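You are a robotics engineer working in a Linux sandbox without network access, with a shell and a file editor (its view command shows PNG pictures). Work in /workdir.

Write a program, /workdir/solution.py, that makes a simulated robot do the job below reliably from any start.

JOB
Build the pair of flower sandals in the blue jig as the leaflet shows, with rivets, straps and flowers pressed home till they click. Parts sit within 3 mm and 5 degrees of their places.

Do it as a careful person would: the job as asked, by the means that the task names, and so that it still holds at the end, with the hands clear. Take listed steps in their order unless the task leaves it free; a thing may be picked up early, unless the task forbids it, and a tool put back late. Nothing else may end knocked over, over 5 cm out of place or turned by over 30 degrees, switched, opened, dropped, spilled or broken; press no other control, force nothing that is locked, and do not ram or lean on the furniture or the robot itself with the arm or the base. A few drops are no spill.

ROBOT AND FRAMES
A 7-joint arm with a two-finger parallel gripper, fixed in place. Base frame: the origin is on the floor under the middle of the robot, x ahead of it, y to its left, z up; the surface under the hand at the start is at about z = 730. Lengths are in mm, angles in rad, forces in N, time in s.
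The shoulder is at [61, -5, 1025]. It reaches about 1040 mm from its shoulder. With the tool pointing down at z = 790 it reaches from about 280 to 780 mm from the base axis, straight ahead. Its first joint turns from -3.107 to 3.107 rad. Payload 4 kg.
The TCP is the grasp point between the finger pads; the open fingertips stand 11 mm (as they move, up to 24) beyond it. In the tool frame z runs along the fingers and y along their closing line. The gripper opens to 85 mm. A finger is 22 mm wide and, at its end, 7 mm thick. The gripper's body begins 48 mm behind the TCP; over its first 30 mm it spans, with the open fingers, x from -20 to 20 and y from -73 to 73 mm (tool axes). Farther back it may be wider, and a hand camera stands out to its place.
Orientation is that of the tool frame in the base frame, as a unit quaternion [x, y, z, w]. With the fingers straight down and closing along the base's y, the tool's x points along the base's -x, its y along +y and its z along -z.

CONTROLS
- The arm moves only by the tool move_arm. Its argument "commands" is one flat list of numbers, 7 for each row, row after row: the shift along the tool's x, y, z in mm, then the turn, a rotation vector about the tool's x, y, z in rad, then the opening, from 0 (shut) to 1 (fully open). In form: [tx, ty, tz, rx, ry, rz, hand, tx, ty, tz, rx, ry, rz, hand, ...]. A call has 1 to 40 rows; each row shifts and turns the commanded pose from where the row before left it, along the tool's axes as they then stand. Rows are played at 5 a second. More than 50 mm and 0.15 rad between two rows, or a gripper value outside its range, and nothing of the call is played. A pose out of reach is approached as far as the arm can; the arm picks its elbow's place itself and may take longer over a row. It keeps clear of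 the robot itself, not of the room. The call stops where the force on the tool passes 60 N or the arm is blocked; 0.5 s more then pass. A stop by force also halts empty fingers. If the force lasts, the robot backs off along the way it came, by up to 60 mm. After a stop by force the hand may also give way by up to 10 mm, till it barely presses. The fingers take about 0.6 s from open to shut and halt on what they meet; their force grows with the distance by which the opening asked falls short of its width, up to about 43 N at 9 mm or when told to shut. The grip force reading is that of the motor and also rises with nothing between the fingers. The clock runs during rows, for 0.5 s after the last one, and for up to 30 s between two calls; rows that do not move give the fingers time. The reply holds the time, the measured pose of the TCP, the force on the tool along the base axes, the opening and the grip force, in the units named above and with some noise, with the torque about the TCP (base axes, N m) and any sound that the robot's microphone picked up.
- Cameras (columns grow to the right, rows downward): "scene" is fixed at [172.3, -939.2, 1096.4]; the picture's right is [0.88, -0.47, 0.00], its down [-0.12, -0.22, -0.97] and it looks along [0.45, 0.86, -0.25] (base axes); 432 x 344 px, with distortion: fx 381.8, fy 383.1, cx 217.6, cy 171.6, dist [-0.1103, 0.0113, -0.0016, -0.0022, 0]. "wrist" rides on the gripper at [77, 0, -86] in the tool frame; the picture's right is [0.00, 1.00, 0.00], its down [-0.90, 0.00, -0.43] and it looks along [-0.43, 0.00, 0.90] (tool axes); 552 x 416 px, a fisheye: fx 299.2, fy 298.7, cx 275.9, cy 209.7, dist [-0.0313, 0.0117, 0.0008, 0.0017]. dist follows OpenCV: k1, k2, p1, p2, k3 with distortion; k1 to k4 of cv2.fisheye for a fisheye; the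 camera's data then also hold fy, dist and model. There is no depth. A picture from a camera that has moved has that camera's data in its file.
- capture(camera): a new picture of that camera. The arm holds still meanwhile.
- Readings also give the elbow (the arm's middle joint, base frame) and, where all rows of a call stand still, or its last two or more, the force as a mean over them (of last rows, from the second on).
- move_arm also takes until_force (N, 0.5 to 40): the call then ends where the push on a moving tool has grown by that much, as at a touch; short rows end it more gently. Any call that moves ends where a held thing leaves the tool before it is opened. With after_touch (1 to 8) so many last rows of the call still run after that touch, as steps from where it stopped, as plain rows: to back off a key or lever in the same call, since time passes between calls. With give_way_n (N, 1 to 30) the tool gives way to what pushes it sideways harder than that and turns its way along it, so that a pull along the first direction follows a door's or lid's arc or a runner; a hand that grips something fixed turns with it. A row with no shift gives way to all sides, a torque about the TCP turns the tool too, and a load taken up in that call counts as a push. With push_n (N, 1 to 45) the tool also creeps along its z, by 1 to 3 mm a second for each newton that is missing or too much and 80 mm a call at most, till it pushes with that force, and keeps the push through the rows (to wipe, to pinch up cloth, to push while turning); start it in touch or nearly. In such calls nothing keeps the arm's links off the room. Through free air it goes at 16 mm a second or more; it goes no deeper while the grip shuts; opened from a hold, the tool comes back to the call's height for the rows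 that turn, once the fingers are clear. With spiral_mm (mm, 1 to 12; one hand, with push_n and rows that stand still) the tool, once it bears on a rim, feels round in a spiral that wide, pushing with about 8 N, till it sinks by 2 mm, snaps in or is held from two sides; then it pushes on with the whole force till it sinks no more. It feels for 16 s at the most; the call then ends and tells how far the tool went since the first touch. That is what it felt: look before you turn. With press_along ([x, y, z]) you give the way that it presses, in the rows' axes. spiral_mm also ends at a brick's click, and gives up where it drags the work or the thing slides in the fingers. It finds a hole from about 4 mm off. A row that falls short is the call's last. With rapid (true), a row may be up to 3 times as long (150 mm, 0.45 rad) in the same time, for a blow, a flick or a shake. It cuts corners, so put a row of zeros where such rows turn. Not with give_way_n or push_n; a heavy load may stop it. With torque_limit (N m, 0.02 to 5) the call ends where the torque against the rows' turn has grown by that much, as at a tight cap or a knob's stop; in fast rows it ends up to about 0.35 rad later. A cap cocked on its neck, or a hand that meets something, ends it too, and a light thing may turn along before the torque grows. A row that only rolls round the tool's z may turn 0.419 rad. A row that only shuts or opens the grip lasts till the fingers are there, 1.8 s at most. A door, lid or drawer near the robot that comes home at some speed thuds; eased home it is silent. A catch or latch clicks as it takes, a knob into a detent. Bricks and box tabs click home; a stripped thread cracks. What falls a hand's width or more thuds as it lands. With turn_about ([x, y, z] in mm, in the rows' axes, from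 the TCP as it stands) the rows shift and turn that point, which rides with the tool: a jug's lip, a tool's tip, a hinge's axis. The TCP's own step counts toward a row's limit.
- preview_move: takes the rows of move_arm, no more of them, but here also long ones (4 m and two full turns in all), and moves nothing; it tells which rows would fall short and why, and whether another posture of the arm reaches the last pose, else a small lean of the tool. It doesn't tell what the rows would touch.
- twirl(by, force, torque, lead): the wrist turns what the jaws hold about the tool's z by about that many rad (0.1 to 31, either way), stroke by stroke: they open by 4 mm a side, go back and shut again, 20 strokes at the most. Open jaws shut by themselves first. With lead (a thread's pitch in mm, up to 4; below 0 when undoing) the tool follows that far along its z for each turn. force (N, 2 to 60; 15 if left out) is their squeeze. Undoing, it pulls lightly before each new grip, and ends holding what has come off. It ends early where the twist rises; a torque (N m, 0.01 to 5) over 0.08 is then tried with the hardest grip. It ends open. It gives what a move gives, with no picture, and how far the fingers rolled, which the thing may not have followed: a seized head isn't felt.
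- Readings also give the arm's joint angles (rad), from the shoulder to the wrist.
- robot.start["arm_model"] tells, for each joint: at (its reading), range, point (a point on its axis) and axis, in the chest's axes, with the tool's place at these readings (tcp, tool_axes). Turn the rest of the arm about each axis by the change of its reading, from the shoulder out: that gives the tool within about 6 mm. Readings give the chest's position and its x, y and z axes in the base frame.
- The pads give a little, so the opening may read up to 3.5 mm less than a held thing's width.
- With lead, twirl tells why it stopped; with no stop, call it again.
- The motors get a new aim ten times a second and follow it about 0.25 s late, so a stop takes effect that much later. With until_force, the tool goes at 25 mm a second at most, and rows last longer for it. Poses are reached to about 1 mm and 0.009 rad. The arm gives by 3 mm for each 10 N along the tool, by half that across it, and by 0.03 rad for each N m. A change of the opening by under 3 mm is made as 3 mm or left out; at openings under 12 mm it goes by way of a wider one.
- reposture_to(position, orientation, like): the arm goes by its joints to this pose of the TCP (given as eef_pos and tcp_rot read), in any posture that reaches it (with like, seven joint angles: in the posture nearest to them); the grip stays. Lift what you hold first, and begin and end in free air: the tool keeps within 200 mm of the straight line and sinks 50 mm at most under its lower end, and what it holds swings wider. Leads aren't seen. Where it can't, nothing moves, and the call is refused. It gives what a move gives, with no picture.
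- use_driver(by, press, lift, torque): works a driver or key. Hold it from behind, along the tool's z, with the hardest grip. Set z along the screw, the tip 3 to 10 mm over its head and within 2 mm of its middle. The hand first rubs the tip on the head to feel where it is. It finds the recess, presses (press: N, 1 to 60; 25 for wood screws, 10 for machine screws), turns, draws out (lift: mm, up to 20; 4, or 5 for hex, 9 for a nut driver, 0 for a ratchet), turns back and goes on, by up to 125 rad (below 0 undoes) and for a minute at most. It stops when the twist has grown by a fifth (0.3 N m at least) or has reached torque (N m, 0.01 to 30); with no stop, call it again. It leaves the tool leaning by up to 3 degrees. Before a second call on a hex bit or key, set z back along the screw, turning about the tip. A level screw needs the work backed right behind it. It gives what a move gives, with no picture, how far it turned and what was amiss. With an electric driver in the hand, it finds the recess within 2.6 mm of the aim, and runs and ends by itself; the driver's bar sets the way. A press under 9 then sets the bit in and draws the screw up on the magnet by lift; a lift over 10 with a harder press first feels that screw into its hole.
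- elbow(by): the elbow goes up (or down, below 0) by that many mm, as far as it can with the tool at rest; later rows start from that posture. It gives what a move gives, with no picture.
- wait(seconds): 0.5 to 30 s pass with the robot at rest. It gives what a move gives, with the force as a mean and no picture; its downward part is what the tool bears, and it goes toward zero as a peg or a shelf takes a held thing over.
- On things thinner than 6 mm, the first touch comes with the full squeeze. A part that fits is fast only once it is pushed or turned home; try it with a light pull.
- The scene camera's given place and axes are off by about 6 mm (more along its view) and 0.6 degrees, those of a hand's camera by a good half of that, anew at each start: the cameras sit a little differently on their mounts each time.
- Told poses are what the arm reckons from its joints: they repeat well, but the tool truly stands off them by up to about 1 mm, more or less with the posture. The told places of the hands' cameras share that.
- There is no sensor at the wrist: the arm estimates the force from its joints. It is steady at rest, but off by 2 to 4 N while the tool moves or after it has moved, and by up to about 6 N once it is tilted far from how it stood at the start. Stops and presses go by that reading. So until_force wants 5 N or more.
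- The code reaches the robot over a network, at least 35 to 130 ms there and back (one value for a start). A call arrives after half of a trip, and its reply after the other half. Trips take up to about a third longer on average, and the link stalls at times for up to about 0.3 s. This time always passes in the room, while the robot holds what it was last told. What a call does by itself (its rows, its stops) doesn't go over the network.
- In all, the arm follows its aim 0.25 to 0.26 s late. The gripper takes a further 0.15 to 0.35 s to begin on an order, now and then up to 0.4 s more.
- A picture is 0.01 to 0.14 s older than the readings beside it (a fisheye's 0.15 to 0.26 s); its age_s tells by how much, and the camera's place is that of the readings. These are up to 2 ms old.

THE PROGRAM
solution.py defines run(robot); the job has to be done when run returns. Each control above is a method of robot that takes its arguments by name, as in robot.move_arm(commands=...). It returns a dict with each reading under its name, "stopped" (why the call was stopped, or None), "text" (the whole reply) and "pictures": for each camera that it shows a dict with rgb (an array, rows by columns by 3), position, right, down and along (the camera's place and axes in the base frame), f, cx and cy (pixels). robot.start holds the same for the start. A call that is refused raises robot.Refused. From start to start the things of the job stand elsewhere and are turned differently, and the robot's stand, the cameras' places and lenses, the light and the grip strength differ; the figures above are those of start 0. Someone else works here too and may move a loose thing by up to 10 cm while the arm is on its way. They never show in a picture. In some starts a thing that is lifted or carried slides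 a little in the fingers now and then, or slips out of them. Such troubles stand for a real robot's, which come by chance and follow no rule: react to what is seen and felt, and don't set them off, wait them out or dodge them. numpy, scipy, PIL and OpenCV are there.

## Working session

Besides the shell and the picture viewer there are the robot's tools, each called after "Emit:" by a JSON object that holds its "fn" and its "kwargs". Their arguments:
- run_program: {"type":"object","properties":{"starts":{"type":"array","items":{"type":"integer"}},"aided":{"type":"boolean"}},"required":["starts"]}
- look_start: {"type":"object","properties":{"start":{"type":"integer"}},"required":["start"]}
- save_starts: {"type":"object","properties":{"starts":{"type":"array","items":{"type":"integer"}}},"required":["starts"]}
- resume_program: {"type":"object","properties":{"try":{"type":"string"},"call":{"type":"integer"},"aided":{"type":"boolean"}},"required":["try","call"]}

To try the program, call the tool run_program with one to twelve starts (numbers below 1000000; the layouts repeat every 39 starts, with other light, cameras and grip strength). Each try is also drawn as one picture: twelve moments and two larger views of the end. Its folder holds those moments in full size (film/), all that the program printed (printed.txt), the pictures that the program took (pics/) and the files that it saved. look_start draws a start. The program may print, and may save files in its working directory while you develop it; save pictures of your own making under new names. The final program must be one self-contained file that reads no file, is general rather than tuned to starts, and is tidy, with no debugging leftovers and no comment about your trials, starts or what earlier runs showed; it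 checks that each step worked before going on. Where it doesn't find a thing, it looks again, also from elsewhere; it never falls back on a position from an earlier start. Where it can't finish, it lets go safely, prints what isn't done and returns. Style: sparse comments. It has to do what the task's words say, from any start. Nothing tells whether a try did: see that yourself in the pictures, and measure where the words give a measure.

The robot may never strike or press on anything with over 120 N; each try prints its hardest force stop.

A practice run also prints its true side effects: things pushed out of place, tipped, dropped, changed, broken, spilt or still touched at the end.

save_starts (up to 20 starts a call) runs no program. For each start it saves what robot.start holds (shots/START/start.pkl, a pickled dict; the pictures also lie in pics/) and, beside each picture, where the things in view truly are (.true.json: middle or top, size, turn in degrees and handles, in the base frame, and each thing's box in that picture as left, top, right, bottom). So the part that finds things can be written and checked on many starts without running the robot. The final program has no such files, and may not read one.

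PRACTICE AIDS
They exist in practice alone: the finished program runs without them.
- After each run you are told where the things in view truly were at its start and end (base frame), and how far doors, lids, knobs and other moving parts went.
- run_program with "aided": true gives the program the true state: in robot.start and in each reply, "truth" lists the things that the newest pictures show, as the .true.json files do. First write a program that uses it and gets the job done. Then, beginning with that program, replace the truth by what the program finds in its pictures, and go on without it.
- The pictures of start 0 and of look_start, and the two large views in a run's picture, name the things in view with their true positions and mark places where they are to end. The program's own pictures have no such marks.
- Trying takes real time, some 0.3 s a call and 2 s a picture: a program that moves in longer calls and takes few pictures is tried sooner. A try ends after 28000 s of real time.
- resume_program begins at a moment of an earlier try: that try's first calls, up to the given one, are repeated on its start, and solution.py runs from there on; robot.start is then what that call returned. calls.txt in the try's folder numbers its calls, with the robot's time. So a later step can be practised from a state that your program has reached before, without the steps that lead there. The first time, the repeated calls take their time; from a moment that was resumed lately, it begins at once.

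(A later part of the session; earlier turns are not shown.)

```bash
cd /workdir; cut -c1-220 runs/017_start6/log.txt | awk '/STEP left instep/{n++} n>=1' | grep -v "settle" | head -50
```

```text
 521 c443 == STEP left instep strap q [-0.3  0.7 -0.5  1.5  0.4  1.  -0.3] wall 1026
 521 c443  pick ('instep strap', 0) stage [404.9 317.2 767.6] yaw -22 pitch -27 w38 g8 -> [589.1 258.8 760.4] yaw -60 pitch 60
 530 c449   refit v75 ('instep strap', 0) 0.66 [386.3 324.5 746. ] y157.8 t86.0 moved [ 0.  -0.7  0.7] [-1.1 -1.1  0.8] TRUE [ 0.3  0.1 -0.7] yaw 0 tilt 87/86
 532 c451   lower f8 left -0.7  F[-0.5  1.4 -0.6] xy[-0.6 -0.8] w54.0
 534 c452   grip 38.1 of 37.6 f21 off [-0.1 -1.1 -0.8] [-0.1  0.2  0.2]
 539 c456   held v76 True 0.59 0.60 0.60 0.60 0.58 0.60 0.60 0.60 [ 0.2  0.7 -0. ] [-0.1 -0.5 -0.9] TRUE [ 0.1 -0.5 -0.5] yaw -0 tilt 2/1
 542 c458   lower f8 left 8.4 STOP F[-2.5 -1.3 -0.2] xy[-0.5 -0.3] w38.1
 544 c460  pick ('instep strap', 0) final [599.3 240.  769.3] yaw 120 pitch -0 w38 g8 -> [614.9 104.1 799.3] yaw -2 pitch 0
 554 c466   refit v78 ('instep strap', 0) 0.59 [599.1 236.8 739.8] y119.4 t5.1 moved [-0.2 -3.3  0.7] [-5.1 -0.3 -0.9] TRUE [-0.   1.2 -0.9] yaw 1 tilt 0/5
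 559 c468   lower f6 left 1.5  F[ 0.5 -0.6 -1.2] xy[0.7 0.3] w53.2
 560 c469   grip 37.5 of 37.6 f20 off [ 0.3 -0.8  1.8] [-0.5 -0.2  0.2]
 561 c471       ! move_arm ['heard: pop']
 566 c472       ! move_arm ['heard: snap']
 569 c474       ! reposture_to []
 573 c477       ! reposture_to []
 576 c478  TROUBLE the arm did not get there [615. 103. 793.]
 576 c478  PUT BACK
 583 c481   lower f6 left 0.8  F[0.3 0.6 2.2] xy[-0.4 -0.4] w38.1
 586 c483  pick ('instep strap', 0) final [ 600.6 -130.   769.9] yaw -2 pitch 10 w38 g8 -> [611.1 104.2 799.9] yaw -2 pitch 10
 590 c489   refit v80 ('instep strap', 0) 0.57 [ 607.  -130.9  738.8] y-2.7 t0.0 moved [ 2.5 -0.8 -0.2] [ 0.  0. -1.] TRUE [ 0.  -0.1  0. ] yaw 1 tilt 0/0
 594 c491   lower f6 left -0.3  F[0.1 1.2 0.1] xy[ 0.3 -0.8] w54.0
 595 c492   grip 37.5 of 37.6 f20 off [-0.2 -0.7 -0.4] [-0. -0.  0.]
 599 c496   held v81 True 0.54 0.54 0.52 0.54 0.47 0.46 0.50 0.46 [-0.4  0.3 -0.1] [-0.1 -0.9 -0.3] TRUE [ 0.3  0.  -0.2] yaw 0 tilt 0/1
 599 c496   work v81 0.80/0.45 [-0.5  0.6  0.5] [ 0.3 -0.1 -0.1] 0.29/0.57 [1.  0.4 0.4] [ 0.  -0.  -0.4]
 602 c499   lower f6 left 14.9 STOP F[-1.3 -0.4  1. ] xy[ 0.2 -0. ] w37.5
 606 c503   held v82 True 0.55 0.55 0.52 0.55 0.49 0.50 0.52 0.52 [-0.1  0.2 -0.1] [-0.2 -0.2 -0.1] TRUE [ 0.7 -0.3  0.4] yaw 1 tilt 1/0
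 606 c503   work v82 0.78/0.47 [0.  0.1 0.2] [ 0.2 -0.1  0. ] 0.28/0.57 [0.5 0.3 0.4] [ 0.  -0.  -0.4]
 610 c508   lower f6 left 15.2 STOP F[-2.3  1.  -0.3] xy[ 0.  -0.1] w37.5
 613 c512   held v83 True 0.55 0.55 0.53 0.55 0.49 0.47 0.53 0.52 [ 0.   0.1 -0. ] [-0.2 -0.  -0.1] TRUE [ 0.5 -0.1 -0.4] yaw 1 tilt 1/1
 613 c512   work v83 0.78/0.48 [0.2 0.  0.4] [ 0.3 -0.1  0. ] 0.28/0.58 [0.5 0.4 0.4] [ 0.  -0.  -0.5]
 620 c519   lower f6 left 14.6 STOP F[-1.4  0.5  0.4] xy[-0.5 -0. ] w37.5
 623 c523   held v84 True 0.55 0.56 0.53 0.56 0.50 0.48 0.53 0.52 [-0.2 -0.2 -0.1] [-0.3 -0.   0.6] TRUE [ 0.3 -0.1  0.6] yaw 0 tilt 1/1
 623 c523   work v84 0.77/0.47 [0.1 0.2 0.2] [ 0.3 -0.1 -0. ] 0.29/0.56 [0.8 0.3 0.4] [ 0.  -0.  -0.4]
 627 c528   lower f6 left 14.9 STOP F[-1.3  2.2  1.7] xy[-1.   0.3] w37.5
 630 c532   held v85 True 0.57 0.57 0.56 0.57 0.53 0.49 0.56 0.51 [ 0.1  0.1 -0.1] [-0.3 -0.   0. ] TRUE [0.5 0.1 0.4] yaw 1 tilt 1/0
 630 c532   work v85 0.77/0.46 [-0.1 -0.2  0.3] [ 0.3 -0.   0. ] 0.29/0.56 [0.8 0.4 0.4] [ 0.   0.  -0.4]
 634 c536   lower f6 left 15.0 STOP F[-0.1  2.   0.5] xy[-0.5 -0.3] w37.5
 638 c540   held v86 True 0.57 0.57 0.57 0.57 0.52 0.48 0.54 0.54 [ 0. -0. -0.] [-0.  -0.   0.1] TRUE [-0.  -0.  -0.2] yaw 1 tilt 1/0
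 638 c540   work v86 0.78/0.46 [0.1 0.1 0.1] [ 0.3 -0.1 -0. ] 0.29/0.57 [0.8 0.4 0.3] [ 0.  -0.  -0.4]
 645 c548   lower f6 left 15.1 STOP F[-1.  -0.3  1.1] xy[-0.  -0.4] w37.5
 645 c549  PUT BACK
 650 c551   lower f6 left 7.9 STOP F[-1.5  0.1  0.3] xy[0.1 0.9] w37.5
 654 c553  pick ('instep strap', 0) final [ 608.7 -128.9  769.9] yaw -1 pitch -10 w38 g8 -> [618.6 104.9 800.1] yaw -2 pitch -10
 658 c559   refit v88 ('instep strap', 0) 0.60 [ 605.5 -129.4  739.8] y0.5 t0.0 moved [ 0.7 -0.7  0.7] [0.  0.  1.9] TRUE [-0.5 -0.5 -1. ] yaw 1 tilt 0/0
 662 c561   lower f6 left -0.1  F[ 1.3  0.7 -0.4] xy[-0.2 -0.4] w54.0
 663 c562   grip 37.5 of 37.6 f20 off [ 0.2 -0.5 -0.2] [ 0.1 -0.2 -0.1]
 667 c566   held v89 True 0.53 0.53 0.46 0.48 0.46 0.48 0.54 0.46 [-0.9 -0.   0.1] [ 0.1 -1.3  0.5] TRUE [ 0.4 -0.4 -0.9] yaw 0 tilt 0/1
 667 c566   work v89 0.76/0.54 [0.4 0.1 0.4] [ 0.2 -0.1  0. ] 0.31/0.65 [ 1.6 -0.3 -0. ] [0.  0.1 0.3]
 674 c574   lower f6 left 14.2 STOP F[0.7 1.9 0.4] xy[-0.4  0.9] w37.5
 677 c578   held v90 True 0.51 0.53 0.53 0.42 0.38 0.41 0.44 0.45 [-0.8  0.2 -0.2] [-2.  -1.4 -0.1] TRUE [ 0.2 -0.   0.2] yaw 0 tilt 3/2
```

```bash
cd /workdir && cut -c1-230 runs/017_start1/log.txt | awk '/STEP left flower/{n++} n>=1' | grep -v "settle\|work v" | head -64
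```

```text
 904 c693 == STEP left flower q [-0.2  0.8 -0.4  1.4  0.3  1.  -0.2] wall 1656
 904 c693  pick ('flower', 0) final [320.9  71.5 765.9] yaw 14 pitch -18 w25 g8 -> [599.4  99.6 831.1] yaw -0 pitch -15
 910 c699   refit v124 ('flower', 0) 0.81 [318.2  70.  738.5] y13.9 t0.5 moved [ 0.4 -0.7  0.9] [ 0.5 -3.3 -0.4] 
 913 c701   lower f6 left -0.3  F[ 1.  -0.9  0. ] xy[-1.  -0.5] w41.3
 915 c702   grip 24.8 of 24.8 f20 off [ 1.1 -0.3 -0.4] [0.2 0.1 0.1]
 919 c706   held v125 True 0.66 [-0.2  0.6 -0.1] [-0.   0.3 -0.1] 
 927 c714   lower f6 left 5.9 STOP F[-0.8 -0.4  0.7] xy[0.2 0.1] w24.8
 930 c718   seated True 0.69/1.00 [0.8 2.5 0.8 0.6] 
 937 c723   lower f6 left 9.1 STOP F[-0.6 -1.7  2. ] xy[-0.1 -0.3] w0.0
 939 c726       ! move_arm ['heard: snap']
 940 c726   pushed [-1.8 -0.8 23.4]
 941 c727   press 47 height 0.4 snaps 1
 941 c727 == STEP right flower q [-0.1  0.8 -0.5  1.4  0.4  1.1 -0.4] wall 1741
 941 c727  pick ('flower', 0) final [338.7 328.9 764. ] yaw 127 pitch 2 w25 g8 -> [599.5   9.  828.2] yaw -0 pitch 0
 949 c733   refit v128 ('flower', 0) 0.80 [338.6 328.3 737.8] y7.8 t0.0 moved [ 1.  -1.1 -0.3] [-1.2 -2.4  0.8] TRUE [-0.6 -0.3  1.2] yaw 0 tilt 0/0
 952 c735   lower f6 left -0.4  F[-1.5  0.2  0.3] xy[ 0.1 -0.3] w40.5
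 954 c736   grip 24.8 of 24.8 f19 off [ 0.4  0.2 -0.2] [ 0.  -0.   0.3]
 961 c740   held v129 True 0.65 [-0.4  0.3 -0.2] [0.1 0.5 0.5] TRUE [ 0.  -0.   0.6] yaw -0 tilt 0/1
 963 c742   lower f6 left 7.0 STOP F[-1.2  0.1  1.2] xy[ 0.3 -0.1] w24.8
 965 c744       ! move_arm ['heard: thud, thud']
 966 c746   seated False 0.21/1.00 [0.3 3.  0.2 0.2] 
 972 c750   lower f6 left -0.3  F[-0.3 -0.6 -0.1] xy[-0.1 -0.1] w0.0
 974 c751   press 47 height -7.3 snaps 0
 976 c754   seated False 0.17/1.00 [0.4 3.  0.2 0.2] 
 981 c758   lower f6 left -0.8  F[ 0.   1.1 -0.4] xy[-0.3  0.2] w0.0
 982 c759   press 52 height -7.8 snaps 0
 985 c762   seated False 0.17/1.00 [0.4 3.  0.2 0.3] 
 991 c766   lower f6 left -0.8  F[0.  0.6 0.2] xy[-0.3 -0.5] w0.0
 992 c767   press 54 height -7.8 snaps 0
 993 c768  TROUBLE the part did not go home [601.   9. 812.]
1005 c779   refit v135 ('flower', 0) NOT SEEN 
1005 c779 stock v133 ('flower', 0) gone [] new [] missing [('flower', 0)]
1032 c803 stock v136 ('flower', 0) gone [] new [] missing [('flower', 0)]
1065 c827 stock v144 ('flower', 0) gone [] new ["('flower', 0) [546. -18. 790.] t110 0.55"] missing []
1065 c827  pick ('flower', 0) stage [544.7 -40.  796.9] yaw -84 pitch -50 w25 g8 -> [ 548.4 -121.5  763. ] yaw 30 pitch 60
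1086 c833   refit v153 ('flower', 0) NOT SEEN 
1086 c833  TROUBLE the part is not where it was [546. -18. 790.]
1101 c844 stock v154 ('flower', 0) gone [] new [] missing [('flower', 0)]
1127 c868 stock v157 ('flower', 0) gone [] new [] missing [('flower', 0)]
1160 c892 stock v165 ('flower', 0) gone [] new ["('flower', 0) [546. -19. 791.] t111 0.55"] missing []
1160 c892  pick ('flower', 0) stage [547.6 -41.4 796.4] yaw 109 pitch 66 w25 g8 -> [ 554.1 -125.7  764.2] yaw -120 pitch -45
1180 c898   refit v174 ('flower', 0) NOT SEEN 
1180 c898  TROUBLE the part is not where it was [546. -19. 791.]
1196 c909 stock v175 ('flower', 0) gone [] new [] missing [('flower', 0)]
1224 c933 stock v178 ('flower', 0) gone [] new [] missing [('flower', 0)]
1258 c957 stock v186 ('flower', 0) gone [] new ["('flower', 0) [ 692. -375.  752.] t122 0.48"] missing []
1277 c966 stock v194 ('flower', 0) gone [(('flower', 0), array([ 692., -375.,  752.]))] new [] missing [('flower', 0)]
1303 c990 stock v197 ('flower', 0) gone [] new [] missing [('flower', 0)]
1338 c1015 stock v205 ('flower', 0) gone [] new ["('flower', 0) [432. 431. 757.] t104 0.48"] missing []
1358 c1024 stock v213 ('flower', 0) gone [(('flower', 0), array([432., 431., 757.]))] new [] missing [('flower', 0)]
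1385 c1048 stock v216 ('flower', 0) gone [] new [] missing [('flower', 0)]
1419 c1072 stock v224 ('flower', 0) gone [] new ["('flower', 0) [492.   5. 763.] t71 0.49"] missing []
1419 c1072  pick ('flower', 0) stage [478.9   7.5 781.2] yaw -0 pitch 26 w25 g8 -> [ 524.1 -125.7  764.2] yaw -120 pitch -45
1433 c1078   refit v233 ('flower', 0) NOT SEEN 
1433 c1078  TROUBLE the part is not where it was [492.   5. 763.]
1446 c1089 stock v234 ('flower', 0) gone [] new ["('flower', 0) [491.  99. 758.] t52 0.48"] missing []
1446 c1089  pick ('flower', 0) final [482.   98.5 779. ] yaw -180 pitch -22 w25 g8 -> [590.6  14.6 828.7] yaw -29 pitch 30
1457 c1095   refit v238 ('flower', 0) NOT SEEN 
1457 c1095  TROUBLE the part is not where it was [491.  99. 758.]
1475 c1106 stock v239 ('flower', 0) gone [] new [] missing [('flower', 0)]
```

```bash
cd /workdir && ls && wc -l src/*
```

```text
build.py
cal.pkl
crops.py
data.py
dbg.py
dev.py
e1.py
ed.py
fit1.pkl
fit2.pkl
geo.py
hv.py
kin.py
lib0.py
lib1.py
lim.py
mkres.py
mos.py
o1.py
ov.py
pics
res.py
resume.py
runs
s1.py
s2.py
s3.py
s4.py
shapes.py
short.py
shots
solution.py
src
src_v1
start0
sv.py
t1.py
t10.py
t11.py
t12.py
t13.py
t14.py
t15.py
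t2.py
t3.py
t4.py
t5.py
t6.py
t7.py
t8.py
t9.py
tab.py
v
vw.py
x0.py
x1.py
x2.py
x3.py
x4.py
x5.py
xp1.py
   98 src/a_geom.py
  131 src/b_mesh.py
   96 src/c_view.py
  176 src/d_fit.py
  161 src/e_parts.py
  158 src/f_arm.py
  122 src/g_table.py
  150 src/h_see.py
  237 src/i_plan.py
  140 src/j_pilot.py
  407 src/k_job.py
 1876 total
```

```bash
cd /workdir && cat src/k_job.py
```

```text
# ---------------------------------------------------------------- the job

class GiveUp(Exception):
    pass


@dataclasses.dataclass
class Step:
    """One part to fit: its seat is given from the part below it, or from the jig if there is none."""
    name: str
    side: int
    below: str
    seat: tuple

    @property
    def key(self):
        return (self.name, self.side if (self.name, self.side) in MESHES else 0)

    def __str__(self):
        return f"{'left' if self.side > 0 else 'right'} {self.name}"


def leaflet():
    """The steps in their order."""
    seats = [('outsole', None, (*POCKET, 0)), ('midsole', 'outsole', (0, 0, LAYER)), ('footbed', 'midsole', (0, 0, LAYER)),
             ('cushion', 'footbed', (-POST, 0, LAYER)), ('rivet', 'footbed', (-POST, 0, LAYER + 4)),
             ('rivet', 'footbed', (POST, 0, LAYER)), *((name, 'footbed', (*slot[:2], 0)) for name, slot in SLOTS.items()),
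             ('flower', 'toe strap', (0, 0, 33.4))]
    return [Step(name, side, below, (x, side * y, z)) for name, below, (x, y, z) in seats for side in (1, -1)]


def levelled(T, z):
    return shift(T[0, 3], T[1, 3], z) @ turn(EZ, heading(T[:3, 0]))


class Job:
    def __init__(self, robot):
        self.arm = Pilot(robot)
        self.table = None
        self.built = {}

    # ---- looking

    def set_table(self, jig):
        self.table = self.arm.table = Table(jig)

    def find_work(self):
        """Finds the jig, feels its height and calibrates the camera on it."""
        arm = self.arm
        for x, y in ((640, 100), (580, -100), (580, 300), (700, 50), (520, 100)):
            self.set_table(shift(x - 70, y, JIG_TOP))
            arm.asked = arm.OPEN
            seen = find_jig(arm.view((x, y, JIG_TOP - 8), 380), (x - 260, y - 400), (x + 280, y + 400), 3, (0, -6, 6))
            if seen:
                self.set_table(levelled(seen.pose, JIG_TOP))
                place = self.table.origin
                views = [arm.view(place, *way) for way in ((230, 85, 5), (170, 0, -4), (230, -85, 5), (230, 0, 40), (270, 0, 12))]
                top = self.feel_jig()
                jig = None if top is None else calibrate(arm.lens, views, levelled(seen.pose, top))
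                if jig is not None:
                    return self.set_table(jig)
        raise GiveUp('the jig was not found')

    def feel_jig(self):
        arm = self.arm
        for x, side in ((-20, 1), (-20, -1), (20, 1)):
            p = apply(self.table.jig, (x, side * POCKET[1], 0))
            T = hand_pose(p + fingertip(0) * EZ, heading(p - arm.kin.shoulder))
            arm.asked = 0
            arm.travel(shift(z=22) @ T)
            touched = arm.lower(shift(z=-12) @ T, 2) > 2.5
            top = arm.tip[2]
            arm.rise(40)
            if touched and abs(top - p[2]) < 4 + 4 * (x > 0):
                return top
        return None

    def survey(self, wanted=None, distance=290, pitch=12):
        arm, origin = self.arm, self.table.origin
        arm.asked = arm.OPEN
        views = [arm.view(origin + (x, y, -8), distance, 0, pitch) for x, y in (
            (20, 130), (20, 390), (-170, 390), (-170, 130), (-170, -130), (-170, -390), (20, -390), (20, -130))]
        take_stock(self.table, views, origin[:2] - 999, origin[:2] + 999, wanted)

    def search(self, place, wanted, distance=250, radius=130, likely=None):
        """Takes stock around the place; the likely part is tried first."""
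        arm, table = self.arm, self.table
        arm.asked = arm.OPEN
        place = np.r_[place[:2], table.board + 8]
        side = cross(EZ, unit(place - arm.kin.shoulder)) * radius * 0.4
        views = [arm.view(place + offset, distance, 0, pitch) for offset, pitch in ((side, 5), (0, 32), (-side, 5))]
        seen = refit(table, likely, views) if likely else None
        if seen and seen.score > 0.6:
            table.loose.insert(0, seen)
        take_stock(table, views, place[:2] - radius, place[:2] + radius, wanted)
        return views

    def renew(self, part, views):
        """Brings the part's pose up to date from close views."""
        seen = refit(self.table, part, views)
        if seen is None:
            self.table.loose.remove(part)
            self.table.mistakes.append(part)
            raise Trouble('the part is not where it was', part.centre)
        part.pose = seen.pose

    def measure_held(self, view):
        """Brings the held part's pose up to date. Soles swivel in the grip, and anything may slide; False if unclear."""
        part = self.arm.held
        P = apply(part.pose, part.mesh.surface)
        pinched = P[np.argsort(np.maximum(np.abs(P[:, 0]) - 11, P[:, 2] - fingertip(view.opening)))[:200]].mean(0)
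        lever = np.eye(6)
        lever[:3, 3:] = np.cross(part.pose[:3, 3] - pinched, np.eye(3))

        def best_fit(starts, spread, sigmas):
            return max((Fit(part.close_up, nudge(part.pose, lever @ (x, 0, z, 0, ry, rz)), [view], lever * np.square(spread) @ lever.T,
                            sigmas, riding=True) for x, z, ry, rz in starts), key=lambda fit: fit.score)

        fine, coarse = (3, 2, 1.5, 1.2, 1, 1), (6, 4, 3, 2, 1.5, 1.2, 1, 1)
        if part.key[1]:
            fit = best_fit(itertools.product([0], [0], (0, -0.06), (-0.04, 0.04)), [2, 0.7, 0.1, 0.02, 0.08, 0.07], coarse)
        else:
            fit = best_fit([(0, 0, 0, 0)], [0.4, 0.6, 0.25, 0.015, 0.015, 0.04], fine)
        if part.mesh.radius > 20 and fit.score < 0.72:
            slides = [(0, 0, 0, 0), (0, 4, 0, 0), (0, -4, 0, 0), (5, 0, 0, 0), (-5, 0, 0, 0), (0, 0, 0.2, 0), (0, 0, -0.2, 0)]
            slid = best_fit(slides, [4, 1, 4, 0.03, 0.2, 0.06], coarse)
            fit = slid if slid.score > fit.score + 0.09 else fit
        if fit.score > 0.4:
            part.pose = fit.pose
        return fit.score > 0.45 or not part.key[1]

    def measure_work(self, view, step):
        """Brings the jig and the part below the step's seat up to date."""
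        arm, table = self.arm, self.table
        held = [(arm.held.mesh, view.tool @ arm.held.pose)] if arm.held else []
        fit = Fit(JIG, table.jig, [view], [2, 2, 0.6, 0.004, 0.004, 0.02], (5, 3, 2, 1.5, 1.2, 1), screens=held + table.screens(table.jig[:3, 3]))
        if fit.score < 0.4:
            return False
        table.move_jig(levelled(fit.pose, (fit.pose[2, 3] + table.origin[2]) / 2))
        below = self.built.get((step.below, step.side))
        if below:
            fit = Fit(below.close_up, below.pose, [view], [0.5, 0.5, 0.3, 0.003, 0.003, 0.008], (2, 1.5, 1.2, 1),
                      screens=held + table.screens(below.centre, below))
            if fit.score > 0.45 and fit.share > 0.3:
                below.pose = levelled(fit.pose, below.pose[2, 3])
        return True

    def refind_jig(self):
        jig = self.table.jig
        for yaw in (0, 60, -60):
            view = self.arm.view(jig[:3, 3], 300, yaw, 0)
            seen = find_jig(view, jig[:2, 3] - 230, jig[:2, 3] + 230, 3, heading(jig[:3, 0]) + np.arange(-30, 31, 5))
            if seen:
                return self.table.move_jig(levelled(seen.pose, self.table.origin[2]))

    def seat(self, step):
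        below = self.built.get((step.below, step.side))
        return (below.pose if below else self.table.jig) @ shift(*step.seat)

    # ---- handling

    def pick(self, part, move, planner):
        """Looks from two sides and takes the part. False if the grasp has to be planned anew."""
        arm = self.arm
        arm.asked = min(move.width + 2 * move.gap + 6 * move.rough, arm.OPEN)
        tool = part.pose @ move.grasp
        above = arm.raised([shift(z=30) @ tool], 14)[0]
        aside = arm.raised([above @ shift(x, y) for x, y in ((-55, 0), (-25, 45), (-25, -45), (15, 50), (15, -50), (0, 0))], 16)
        cost = arm.kin.postures(aside)[1] + 0.3 * np.arange(len(aside)) + (aside[:, 2, 3] - above[2, 3]) / 15
        views = []
        for T in (aside[cost.argmin()], above):
            arm.travel(T, tool)
            views.append(arm.look())
        self.renew(part, views)
        planned, tool = tool, part.pose @ move.grasp
        clear = planner.room.hand(tool[None], move.width, move.gap)[0]
        if clear < -1.2 or apart(planned, tool)[1] > 8 or arm.kin.follow(tool, arm.joints, 0.05) is None:
            return False
        arm.run([shift(z=above[2, 3] - planned[2, 3]) @ tool])
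        height = arm.lower(tool, force=6 if tool[2, 2] < -0.9 else 8)
        if height > 3:
            raise Trouble('the fingers met something', part.centre)
        if arm.reading['stopped']:
            arm.rise(0.6)
        arm.take(part, move)
        arm.rise(14, 7)
        arm.check_hold()
        return True

    def put_aside(self, move):
        """Sets the held part down on the board."""
        arm = self.arm
        tool = move.target @ inv(arm.held.pose)
        arm.travel(shift(z=14) @ tool, tool)
        if not move.rough and self.measure_held(arm.look()):
            better = move.target @ inv(arm.held.pose)
            if Room(self.table).hand(better[None], arm.opening, TIGHT_GAP)[0] > -3 and arm.kin.follow(better, arm.joints) is not None:
                tool = better
                arm.run([shift(z=10) @ tool])
        arm.lower(shift(z=-8) @ tool, 3, 6 if tool[2, 2] < -0.9 else 8)
        part = arm.release(move.gap + 1)
        part.pose = part.turned(part.to_rest())
        part.pose = shift(*part.centre[:2], self.table.board) @ grounded(part.mesh, part.pose)
        self.table.loose.insert(0, part)

    def put_back(self):
        """Sets the held part down, as it can't be fitted in this hold."""
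        arm = self.arm
        planner = Planner(arm.kin, self.table, Part(arm.held.key, arm.tool @ arm.held.pose))
        move = planner.set_aside([(0, inv(arm.held.pose), arm.opening)])
        if move is None:
            raise GiveUp('there is no room to set a part down')
        self.put_aside(move)

    def insert(self, step, move):
        """Brings the held part onto its seat, and tells whether it went in."""
        arm, part = self.arm, self.arm.held
        kind, spin = part.kind, inv(self.seat(step)) @ move.target
        spin[:3, 3] = 0
        for x, y in ((0, 0), (0, 0), (1, 0), (-1, 0), (0, 1), (0, -1)):
            tool = self.seat(step) @ spin @ inv(part.pose)
            arm.travel(shift(z=kind.entry + 8) @ tool, tool)
            view = arm.look()
            if not self.measure_held(view):
                return False
            if not self.measure_work(view, step):
                self.refind_jig()
                continue
            seat = self.seat(step) @ spin
            tool = seat @ inv(part.pose)
            if (Room(self.table).hand((shift(z=kind.short) @ tool)[None], arm.free_width, TIGHT_GAP)[0] < -1.2
                    or arm.kin.follow(tool, arm.joints, 0.05) is None):
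                return False
            arm.settle(shift(*seat[:2, :2] @ (x, y), kind.entry + 2.5) @ tool)
            end = -4 if kind.clicks else kind.short - 0.5
            height = arm.lower(shift(z=end - kind.entry - 2.5) @ arm.aim, 2) + end
            if kind.short + 2 < height < 0.7 * kind.entry:
                height = arm.lower(shift(z=-4 - height) @ arm.aim, 2, 11) - 4
            if height < (kind.entry + kind.short) / 2 + 0.3:
                return True
            arm.rise(8)
        return False

    def inspect(self, step, part):
        """Looks at the part over its seat and notes its pose. False if it isn't made out."""
        view = self.arm.look()
        self.measure_work(view, step)
        screens = self.table.screens(part.centre, part)
        fit = max((Fit(part.close_up, shift(z=z) @ part.pose, [view], [2, 2, 1.5, 0.04, 0.04, 0.04], (4, 3, 2, 1.5, 1.2, 1), screens=screens)
                   for z in ((-2, 3) if part.key[1] else (0,))), key=lambda fit: fit.score)
        if fit.score > 0.5:
            part.pose = fit.pose
        return fit.score > 0.5

    def press(self, part, seat, spot, force):
        """Presses on the part with the fingertips; returns how far above its seat they left it."""
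        arm = self.arm
        *point, opening = spot
        high = max(part.misfit(seat)[1], 0)
        arm.asked = opening
        yaws = heading(seat[:3, 0]) + np.arange(0, 360, 180 if opening > 20 else 30)
        ways = np.array(list(itertools.product(yaws, (0, 5, -5, 10, -10, 16, -16))))
        tools = np.array([hand_pose(apply(seat, point), *way) @ shift(z=-fingertip(opening)) for way in ways])
        cost = (arm.kin.postures(shift(z=-25) @ tools)[1] + arm.kin.postures(shift(z=20) @ tools)[1] + np.abs(ways[:, 1]) / 4
                + (1 - tools[:, :3, 0] @ arm.tool[:3, 0]) * 2 + 99 * (Room(self.table, part).hand(tools, opening, 0) < 1.5))
        tool = tools[cost.argmin()]
        arm.grip(opening)
        arm.travel(shift(z=high + 9) @ tool, tool)
        arm.settle(shift(z=high + 6) @ tool, 0.6, 2)
        idle = arm.force
        if -2.5 < arm.lower(shift(z=-high - 13) @ arm.aim, 2.5) - 7 < high + 3.5:
            arm.push(force, idle)
        height = arm.tool[2, 3] - tool[2, 3]
        arm.run([shift(z=high + 25) @ tool], 15)
        return height

    def press_home(self, step, part):
        """Checks the part that was let go over its seat, and presses it home as needed."""
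        arm, clicks = self.arm, part.kind.clicks
        self.table.fitted.append(part)
        home = False
        for force, spot in zip((47, 52, 54) if clicks else (12, 18, 24, 24), itertools.cycle(part.kind.presses)):
            seen = self.inspect(step, part)
            seat = self.seat(step)
            if not (part.is_over(seat) if seen else clicks):
                break
            _, high, tilted, _ = part.misfit(seat)
            home = arm.snaps > 0 if clicks else high < 1.6 and tilted < 3.5
            if not home:
                height = self.press(part, seat, spot, force)
                home = clicks and abs(height) < (2.5 if arm.snaps > 0 else 1.0 * (force > 53))
            if home:
                break
            arm.grip(50)
        if not home:
            self.table.fitted.remove(part)
            raise Trouble('the part did not go home', part.centre, part)
        part.pose = levelled(part.pose, seat[2, 3]) if part.key[1] else seat
        self.built[step.name, step.side] = part

    def drag(self, part, tool, way):
        arm = self.arm
        arm.asked = 0
        arm.travel(shift(z=18) @ tool, tool)
        if arm.lower(shift(z=-7) @ tool, 2.5, 7) > 1.5:
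            arm.run([shift(*way) @ arm.aim], 8, push_n=10, press_along=(-arm.aim[2, :3]).tolist())
        arm.rise(35)
        self.table.loose.remove(part)
        self.search(part.centre + 0.8 * way, part.key)

    def try_step(self, step, shunned):
        """One try at a step, or one move toward it. True once the part is fitted."""
        arm, table = self.arm, self.table
        for distance, pitch in ((290, 12), (240, 25), (340, 0)):
            if not any(p.key == step.key for p in table.loose):
                self.survey(step.key, distance, pitch)
        parts = [p for p in table.loose if p.key == step.key]
        if not parts:
            raise GiveUp(f'no {step.name} was found')
        for part in parts:
            planner = Planner(arm.kin, table, part, shunned)
            move = planner.plan(self.seat(step))
            if move:
                break
        else:
            part = parts[0]
            if not part.inspected:
                part.inspected = True
                views = self.search(part.centre, step.key, 200, 90)
                if part in table.loose:
                    self.renew(part, views)
                return False
            planner = Planner(arm.kin, table, part, shunned)
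            move = planner.set_aside(planner.holds())
            pull = planner.drag() if apply(part.pose, part.mesh.V)[:, 2].min() < table.board + 6 else None
            if pull and (move is None or (bool(part.key[1]) + len(shunned)) % 2):
                self.drag(part, *pull)
                return False
            if move is None:
                raise GiveUp(f'the {step.name} is out of reach')
        shunned.append(move.grasp)
        if not self.pick(part, move, planner):
            return False
        if not move.final:
            self.put_aside(move)
            shunned.pop()
            return False
        arm.snaps = 0
        if not self.insert(step, move):
            self.put_back()
            return False
        self.press_home(step, arm.release())
        return True

    def recover(self, step, trouble):
        """Finds the part again. True if it turns out to be fitted."""
        arm, table = self.arm, self.table
        if arm.held:
            self.put_back()
            return False
        arm.grip(min(arm.opening + 8, arm.OPEN))
        arm.rise(40)
        self.search(trouble.place, step.key, likely=trouble.part)
        for part in table.loose:
            if part.key == step.key and part.is_over(self.seat(step)) and not (trouble.part and trouble.part.inspected):
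                part.inspected = True
                table.loose.remove(part)
                self.press_home(step, part)
                return True
        return False

    def do(self, step):
        seat = self.seat(step)[:3, 3]
        self.table.loose.sort(key=lambda p: np.linalg.norm(p.centre - seat))
        shunned, trouble = [], None
        for _ in range(24):
            try:
                if trouble and self.recover(step, trouble):
                    return
                trouble = None
                if self.try_step(step, shunned):
                    return
            except Trouble as new:
                trouble = new
        raise GiveUp(f'the {step} could not be fitted')

    def stand_clear(self):
        arm = self.arm
        if arm.held:
            arm.run([shift(z=self.table.bench - arm.tip[2]) @ arm.aim], 5, until_force=6)
            arm.release()
        arm.rise(60)
        with contextlib.suppress(Trouble):
            arm.travel(hand_pose(self.table.origin + (-140, 0, 190), 0))


def run(robot):
    job, steps = Job(robot), leaflet()
    try:
        job.find_work()
        job.survey()
        while steps:
            job.do(steps[0])
            steps.pop(0)
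    except (GiveUp, Trouble) as why:
        print(f"Stopped: {why}. Not done: {', '.join(map(str, steps))}.")
    job.stand_clear()
```

```bash
cd /workdir && cat src/j_pilot.py src/f_arm.py
```

```text
# ---------------------------------------------------------------- moving over the bench

class Trouble(Exception):
    """A try went amiss; the part is to be looked for around the place, first of all where it was last known."""

    def __init__(self, what, place, part=None):
        super().__init__(what)
        self.place, self.part = np.array(place), part


class Pilot(Arm):
    """The arm among the things on the table. The pose of a held part is in the tool's frame."""

    def __init__(self, robot):
        super().__init__(robot)
        self.table = None
        self.held, self.held_width, self.free_width = None, 0.0, 0.0

    @property
    def tip(self):
        return apply(self.tool, (0, 0, fingertip(self.opening)))

    def clearance(self, room, poses):
        clear = np.minimum(*(room.hand(poses, width, 0, roomy=True) for width in (self.opening, self.asked)))
        return np.minimum(clear, room.part(self.held.mesh, poses @ self.held.pose)) if self.held else clear

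    def raised(self, poses, margin):
        poses = np.array(poses)
        poses[:, 2, 3] += np.maximum(0, margin - self.clearance(Room(self.table), poses))
        return poses

    def check_hold(self):
        if self.held and (self.slipped or self.squeeze < 4 or self.opening < self.held_width - 2.5):
            self.grip(max(min(self.asked, self.opening) - 3.2, 0))
            self.held_width, self.slipped = self.opening, False
            if self.squeeze < 6 or self.opening < 1.5:
                part, self.held = Part(self.held.key, self.tool @ self.held.pose), None
                raise Trouble('the part left the fingers', part.centre)

    def _way(self, T, q):
        """Poses that lead to T, turning as the joints do on their way to q, and lifted over what lies between."""
        share = np.linspace(0, 1, int(np.abs(q - self.joints).max() / 0.015) + 4)
        poses = [self.kin.forward(self.joints + (q - self.joints) * s)[0] for s in share]
        first, last = gap(poses[0], self.aim), gap(poses[-1], T)
        poses = np.array([nudge(P, first + (last - first) * s) for P, s in zip(poses, share)])
        poses[:, 2, 3] = self.aim[2, 3] + (T[2, 3] - self.aim[2, 3]) * share
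        margin = 14 if self.held or apart(self.aim, T)[0] < 100 else 35
        least = poses[:, 2, 3] + margin - self.clearance(Room(self.table), poses)
        poses[:, 2, 3] = np.maximum(poses[:, 2, 3], ndimage.maximum_filter1d(least, 9))
        way = [poses[0]] * (2 if poses[0, 2, 3] > self.aim[2, 3] + 3 else 0) or [self.aim]
        for P, after in zip(poses[1:], poses[2:]):
            mm, degrees = apart(way[-1], after)
            if mm > 46 or degrees > 8:
                way.append(P)
        return way + [poses[-1]] * (2 if poses[-1, 2, 3] > T[2, 3] + 3 else 0) + [T]

    def travel(self, T, toward=None):
        """Goes to T in a posture from which the pose toward is reached too."""
        toward = T if toward is None else toward
        easy = self.kin.postures(toward[None])[0][0]
        easy = first_of(self.kin.follow(T, easy), easy)
        for attempt in range(4):
            mm, degrees = apart(self.aim, T)
            if attempt < 2:
                near = self.kin.follow(T, self.joints) if mm < 120 and degrees < 30 else None
                self.run(self._way(T, first_of(near, easy)))
            else:
                high = shift(z=110) @ T
                self.rise(max(0, high[2, 3] - self.aim[2, 3]))
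                self.check_hold()
                self.reposture(high if attempt == 2 else shift(z=60) @ T, easy)
                self.run(self._way(T, first_of(self.kin.follow(T, self.joints), easy)))
            self.check_hold()
            mm, degrees = apart(self.tool, T)
            if mm < 3 and degrees < 2:
                if attempt > 1 or (self.kin.follow(toward, self.joints) is not None and abs(self.joints[2]) < 1.2):
                    return
            else:
                self.aim = self.tool
        raise Trouble('the arm did not get there', apply(T, (0, 0, 24)))

    def aimed(self, target, distance, yaw, pitch):
        """The tool's pose from which the camera sees the target from that far."""
        R = hand_pose((0, 0, 0), yaw, pitch)[:3, :3]
        return pose(target - R @ (distance * unit((-0.21, 0, 1)) + self.lens.mount[:3, 3]), R)

    def view(self, target, distance, yaw=0, pitch=12):
        """A look at the target; yaw counts from the side that is away from the robot."""
        yaw += heading(np.asarray(target) - self.kin.shoulder)
        changes = np.array(list(itertools.product((0, 25, -25, 50, -50), range(-32, 49, 8))))
        poses = np.array([self.aimed(target, distance, yaw + a, pitch + b) for a, b in changes])
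        lifted = self.raised(poses, 30)
        cost = self.kin.postures(lifted)[1] + np.abs(changes) @ (1 / 40, 1 / 12) + (lifted - poses)[:, 2, 3] / 20
        self.travel(lifted[cost.argmin()])
        return self.look()

    def lower(self, T, step=5.0, force=6):
        """Moves to T or to a touch; returns how far above T it ended."""
        self.run([T], step, until_force=force)
        self.check_hold()
        return self.tool[2, 3] - T[2, 3]

    def push(self, limit, idle):
        """Pushes down from a touch, undoing the arm's sideways drift, till a snap is heard or the force is at the limit."""
        inward, snaps = unit((self.kin.shoulder - self.tip)[:2]), self.snaps
        for _ in range(14):
            force = self.force - idle
            if force[2] > limit - 2.5 or self.snaps > snaps:
                break
            depth = min(0.7 * (limit - force[2]), 5.5)
            if not self._play([shift(*0.3 * force[:2] + 0.18 * depth * inward, -depth) @ self.aim] * 2):
                break

    def take(self, part, move):
        """Closes the fingers on the part, which is no longer loose from then on."""
        squash = part.kind.squash
        self.grip(max(move.width - squash - (3.5 if squash else 4.7), 0))
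        least = 0 if move.rough else move.width - 2 * squash - 6
        while self.squeeze < 12 and self.opening > least and self.asked > 0:
            self.grip(max(self.asked - 3.2, 0))
        if self.squeeze < 5 or not (move.rough or least < self.opening < move.width + 4.5):
            raise Trouble('the fingers did not close on the part', part.centre)
        self.table.loose.remove(part)
        self.held, self.held_width, self.slipped = Part(part.key, inv(self.tool) @ part.pose), self.opening, False
        self.free_width = move.width if squash else self.opening
        if squash and not move.rough:
            self.held.close_up = part.close_up.narrowed(min((self.opening + 0.8) / move.width, 1))

    def release(self, gap=TIGHT_GAP + 1):
        """Lets go and lifts the fingers clear; returns the part where it was."""
        part, self.held = Part(self.held.key, self.tool @ self.held.pose), None
        self.grip(min(self.free_width + 2 * gap, self.OPEN))
        self.rise(max(apply(part.pose, part.mesh.V)[:, 2].max() + 16 - self.tip[2], 25), 15)
        return part


def first_of(value, otherwise):
    return otherwise if value is None else value


# ---------------------------------------------------------------- the arm

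class Kinematics:
    def __init__(self, start):
        model = start['arm_model']
        chest = pose(start['chest position'], np.array(start['chest axes'], float).T)
        self.at, self.limits = np.array(model['at']), np.array(model['range'])
        self.points = apply(chest, model['point'])
        self.axes = unit(np.array(model['axis']) @ chest[:3, :3].T)
        self.tool = chest @ pose(model['tcp'], Rotation.from_matrix(np.array(model['tool_axes']).T).as_matrix())
        self.upright, points, _ = self.forward(np.zeros(7))
        self.shoulder = np.r_[points[0, :2], points[1, 2]]
        self.upper, self.fore = points[3, 2] - points[1, 2], points[5, 2] - points[3, 2]
        self.hand = self.upright[2, 3] - points[5, 2]

    def forward(self, q):
        R, t, points, axes = np.eye(3), np.zeros(3), [], []
        for point, axis, angle in zip(self.points, self.axes, q - self.at):
            points.append(R @ point + t)
            axes.append(R @ axis)
            R = R @ rotation(axis * angle)
            t = points[-1] - R @ point
        return pose(t, R) @ self.tool, np.array(points), np.array(axes)

    def follow(self, T, q, margin=0.08):
        """The joints near q that reach T, or None."""
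        for _ in range(25):
            now, points, axes = self.forward(q)
            error = gap(now, T) / [300, 300, 300, 1, 1, 1]
            if np.linalg.norm(error) < 5e-4:
                return q
            J = np.vstack([cross(axes, now[:3, 3] - points).T / 300, axes.T])
            step = J.T @ np.linalg.solve(J @ J.T + 2e-4 * np.eye(6), error)
            q = np.clip(q + step * min(1, 0.4 / np.abs(step).max()), self.limits[:, 0] + margin, self.limits[:, 1] - margin)
        return None

    def postures(self, T):
        """For each of the poses T, an easy posture with the elbow up and its awkwardness (infinite: out of reach)."""
        w = T[:, :3, 3] - self.hand * T[:, :3, 2] - self.shoulder
        cosine = (np.sum(w * w, 1) - self.upper ** 2 - self.fore ** 2) / (2 * self.upper * self.fore)
        q3, q4 = np.broadcast_arrays(np.array([0, 0.4, -0.4, 0.8, -0.8])[:, None], np.arccos(np.clip(cosine, -1, 1)))
        x, y, z = self.fore * np.sin(q4) * np.cos(q3), -self.fore * np.sin(q4) * np.sin(q3), self.upper + self.fore * np.cos(q4)
        q2 = np.arccos(np.clip(w[:, 2] / np.hypot(x, z), -1, 1)) - np.arctan2(x, z)
        q1 = np.arctan2(w[:, 1], w[:, 0]) - np.arctan2(y, x * np.cos(q2) + z * np.sin(q2))
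        arm = rotations(EZ, q1) @ rotations(EY, q2) @ rotations(-EZ, q3) @ rotations(EY, q4)
        rest = arm.swapaxes(-1, -2) @ (T[:, :3, :3] @ self.upright[:3, :3].T)
        bend = np.arccos(np.clip(rest[..., 2, 2], -1, 1))
        q = np.concatenate([np.stack([q1, q2, q3, q4, -np.arctan2(s * rest[..., 1, 2], s * rest[..., 0, 2]), s * bend,
                                      -np.arctan2(s * rest[..., 2, 1], -s * rest[..., 2, 0])], -1) for s in (1, -1)])
        size = np.abs(q)
        cost = (size[..., 2] + 4 * np.maximum(0, 0.35 - size[..., 5]) + 4 * np.maximum(0, size[..., 5] - 1.7)
                + 20 * np.maximum(0, size[..., 6] - 2.45) ** 2 + 0.5 * np.maximum(0, size[..., 4] - 1.2)
                + 4 * np.maximum(0, 0.55 - q[..., 3]) + 5 * np.maximum(0, q[..., 3] - 2.2))
        cost[np.any(size > [2.2, 2.0, 1, 2.44, 1.9, 1.92, 2.95], -1) | (cosine > 0.972)] = np.inf
        best, rows = cost.argmin(0), np.arange(len(T))
        return q[best, rows], cost[best, rows]


class Arm:
    OPEN = 85.3

    def __init__(self, robot):
        self.robot = robot
        self.kin = Kinematics(robot.start)
        self.lens = Lens(robot.start)
        self.reading = robot.start
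        self.aim = self.tool
        self.asked = self.opening
        self.snaps, self.slipped = 0, False

    @property
    def tool(self):
        return pose(self.reading['eef_pos'], Rotation.from_quat(self.reading['tcp_rot']).as_matrix())

    @property
    def joints(self):
        return np.array(self.reading['joint angles'], float)

    @property
    def opening(self):
        return float(self.reading['gripper_width'])

    @property
    def force(self):
        return np.array(self.reading['force'], float)

    @property
    def squeeze(self):
        return float(self.reading['gripper_force'])

    def _play(self, poses, **options):
        rows, before = [], self.aim
        for T in poses:
            step = inv(before) @ T
            rows += [*step[:3, 3], *rotvec(step[:3, :3]), float(np.clip(self.asked / self.OPEN, 0, 1))]
            before = T
        self.reading = self.robot.move_arm(commands=[float(x) for x in rows], **options)
        text = self.reading['text']
        heard = ' '.join(line for line in text.splitlines() if line.startswith('heard'))
        self.snaps += heard.count('snap') - heard.count('pop')
        self.slipped |= 'left the tool' in text
        whole = not self.reading['stopped'] and 'out of reach' not in text
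        self.aim = before if whole and 'push_n' not in options else self.tool
        mm, degrees = apart(self.aim, self.tool)
        if (mm > 2 or degrees > 1.5) and np.linalg.norm(self.force) < 2.5:
            self.aim = self.tool
        return whole

    def run(self, targets, step=48.0, **options):
        """Straight lines through the targets. False if the arm stopped on the way."""
        poses, before = [], self.aim
        for T in targets:
            d = gap(before, T)
            n = int(np.ceil(max(np.linalg.norm(d[:3]) / step, np.linalg.norm(d[3:]) / 0.145, 1e-6)))
            poses += [nudge(before, d * (k + 1) / n) for k in range(n)]
            before = T
        return all(self._play(poses[k:k + 40], **options) for k in range(0, len(poses), 40))

    def rest(self, rows=2, **options):
        return self._play([self.aim] * rows, **options)

    def grip(self, opening):
        self.asked = opening
        self.rest(1)
        return self.opening

    def settle(self, T, within=0.35, tries=6):
        """Comes to T as closely as the joints' steps allow."""
        self.run([T], 15)
        for k in range(tries):
            d = gap(self.tool, T)
            if np.hypot(d[0], d[1]) < within + 0.03 * k and abs(d[2]) < 0.6:
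                break
            self.aim = nudge(self.aim, np.r_[-0.6 * d[:3], 0, 0, 0])
            self.run([T])

    def rise(self, height, step=25.0):
        return self.run([shift(z=height) @ self.aim], step)

    def reposture(self, T, q):
        try:
            self.reading = self.robot.reposture_to(
                position=T[:3, 3].tolist(), orientation=Rotation.from_matrix(T[:3, :3]).as_quat().tolist(), like=q.tolist())
        except self.robot.Refused:
            return False
        self.aim = self.tool
        return not self.reading['stopped']

    def look(self):
        self.rest(1)
        return View(self.robot.capture(camera='wrist')['pictures']['wrist'], self.lens, self.opening)


def hand_pose(p, yaw, pitch=0.0):
    """The tool pointing down at p with its camera toward yaw; pitch raises the camera."""
    return shift(*p) @ turn(EZ, yaw) @ turn(EY, -pitch) @ turn(EX, 180)
```

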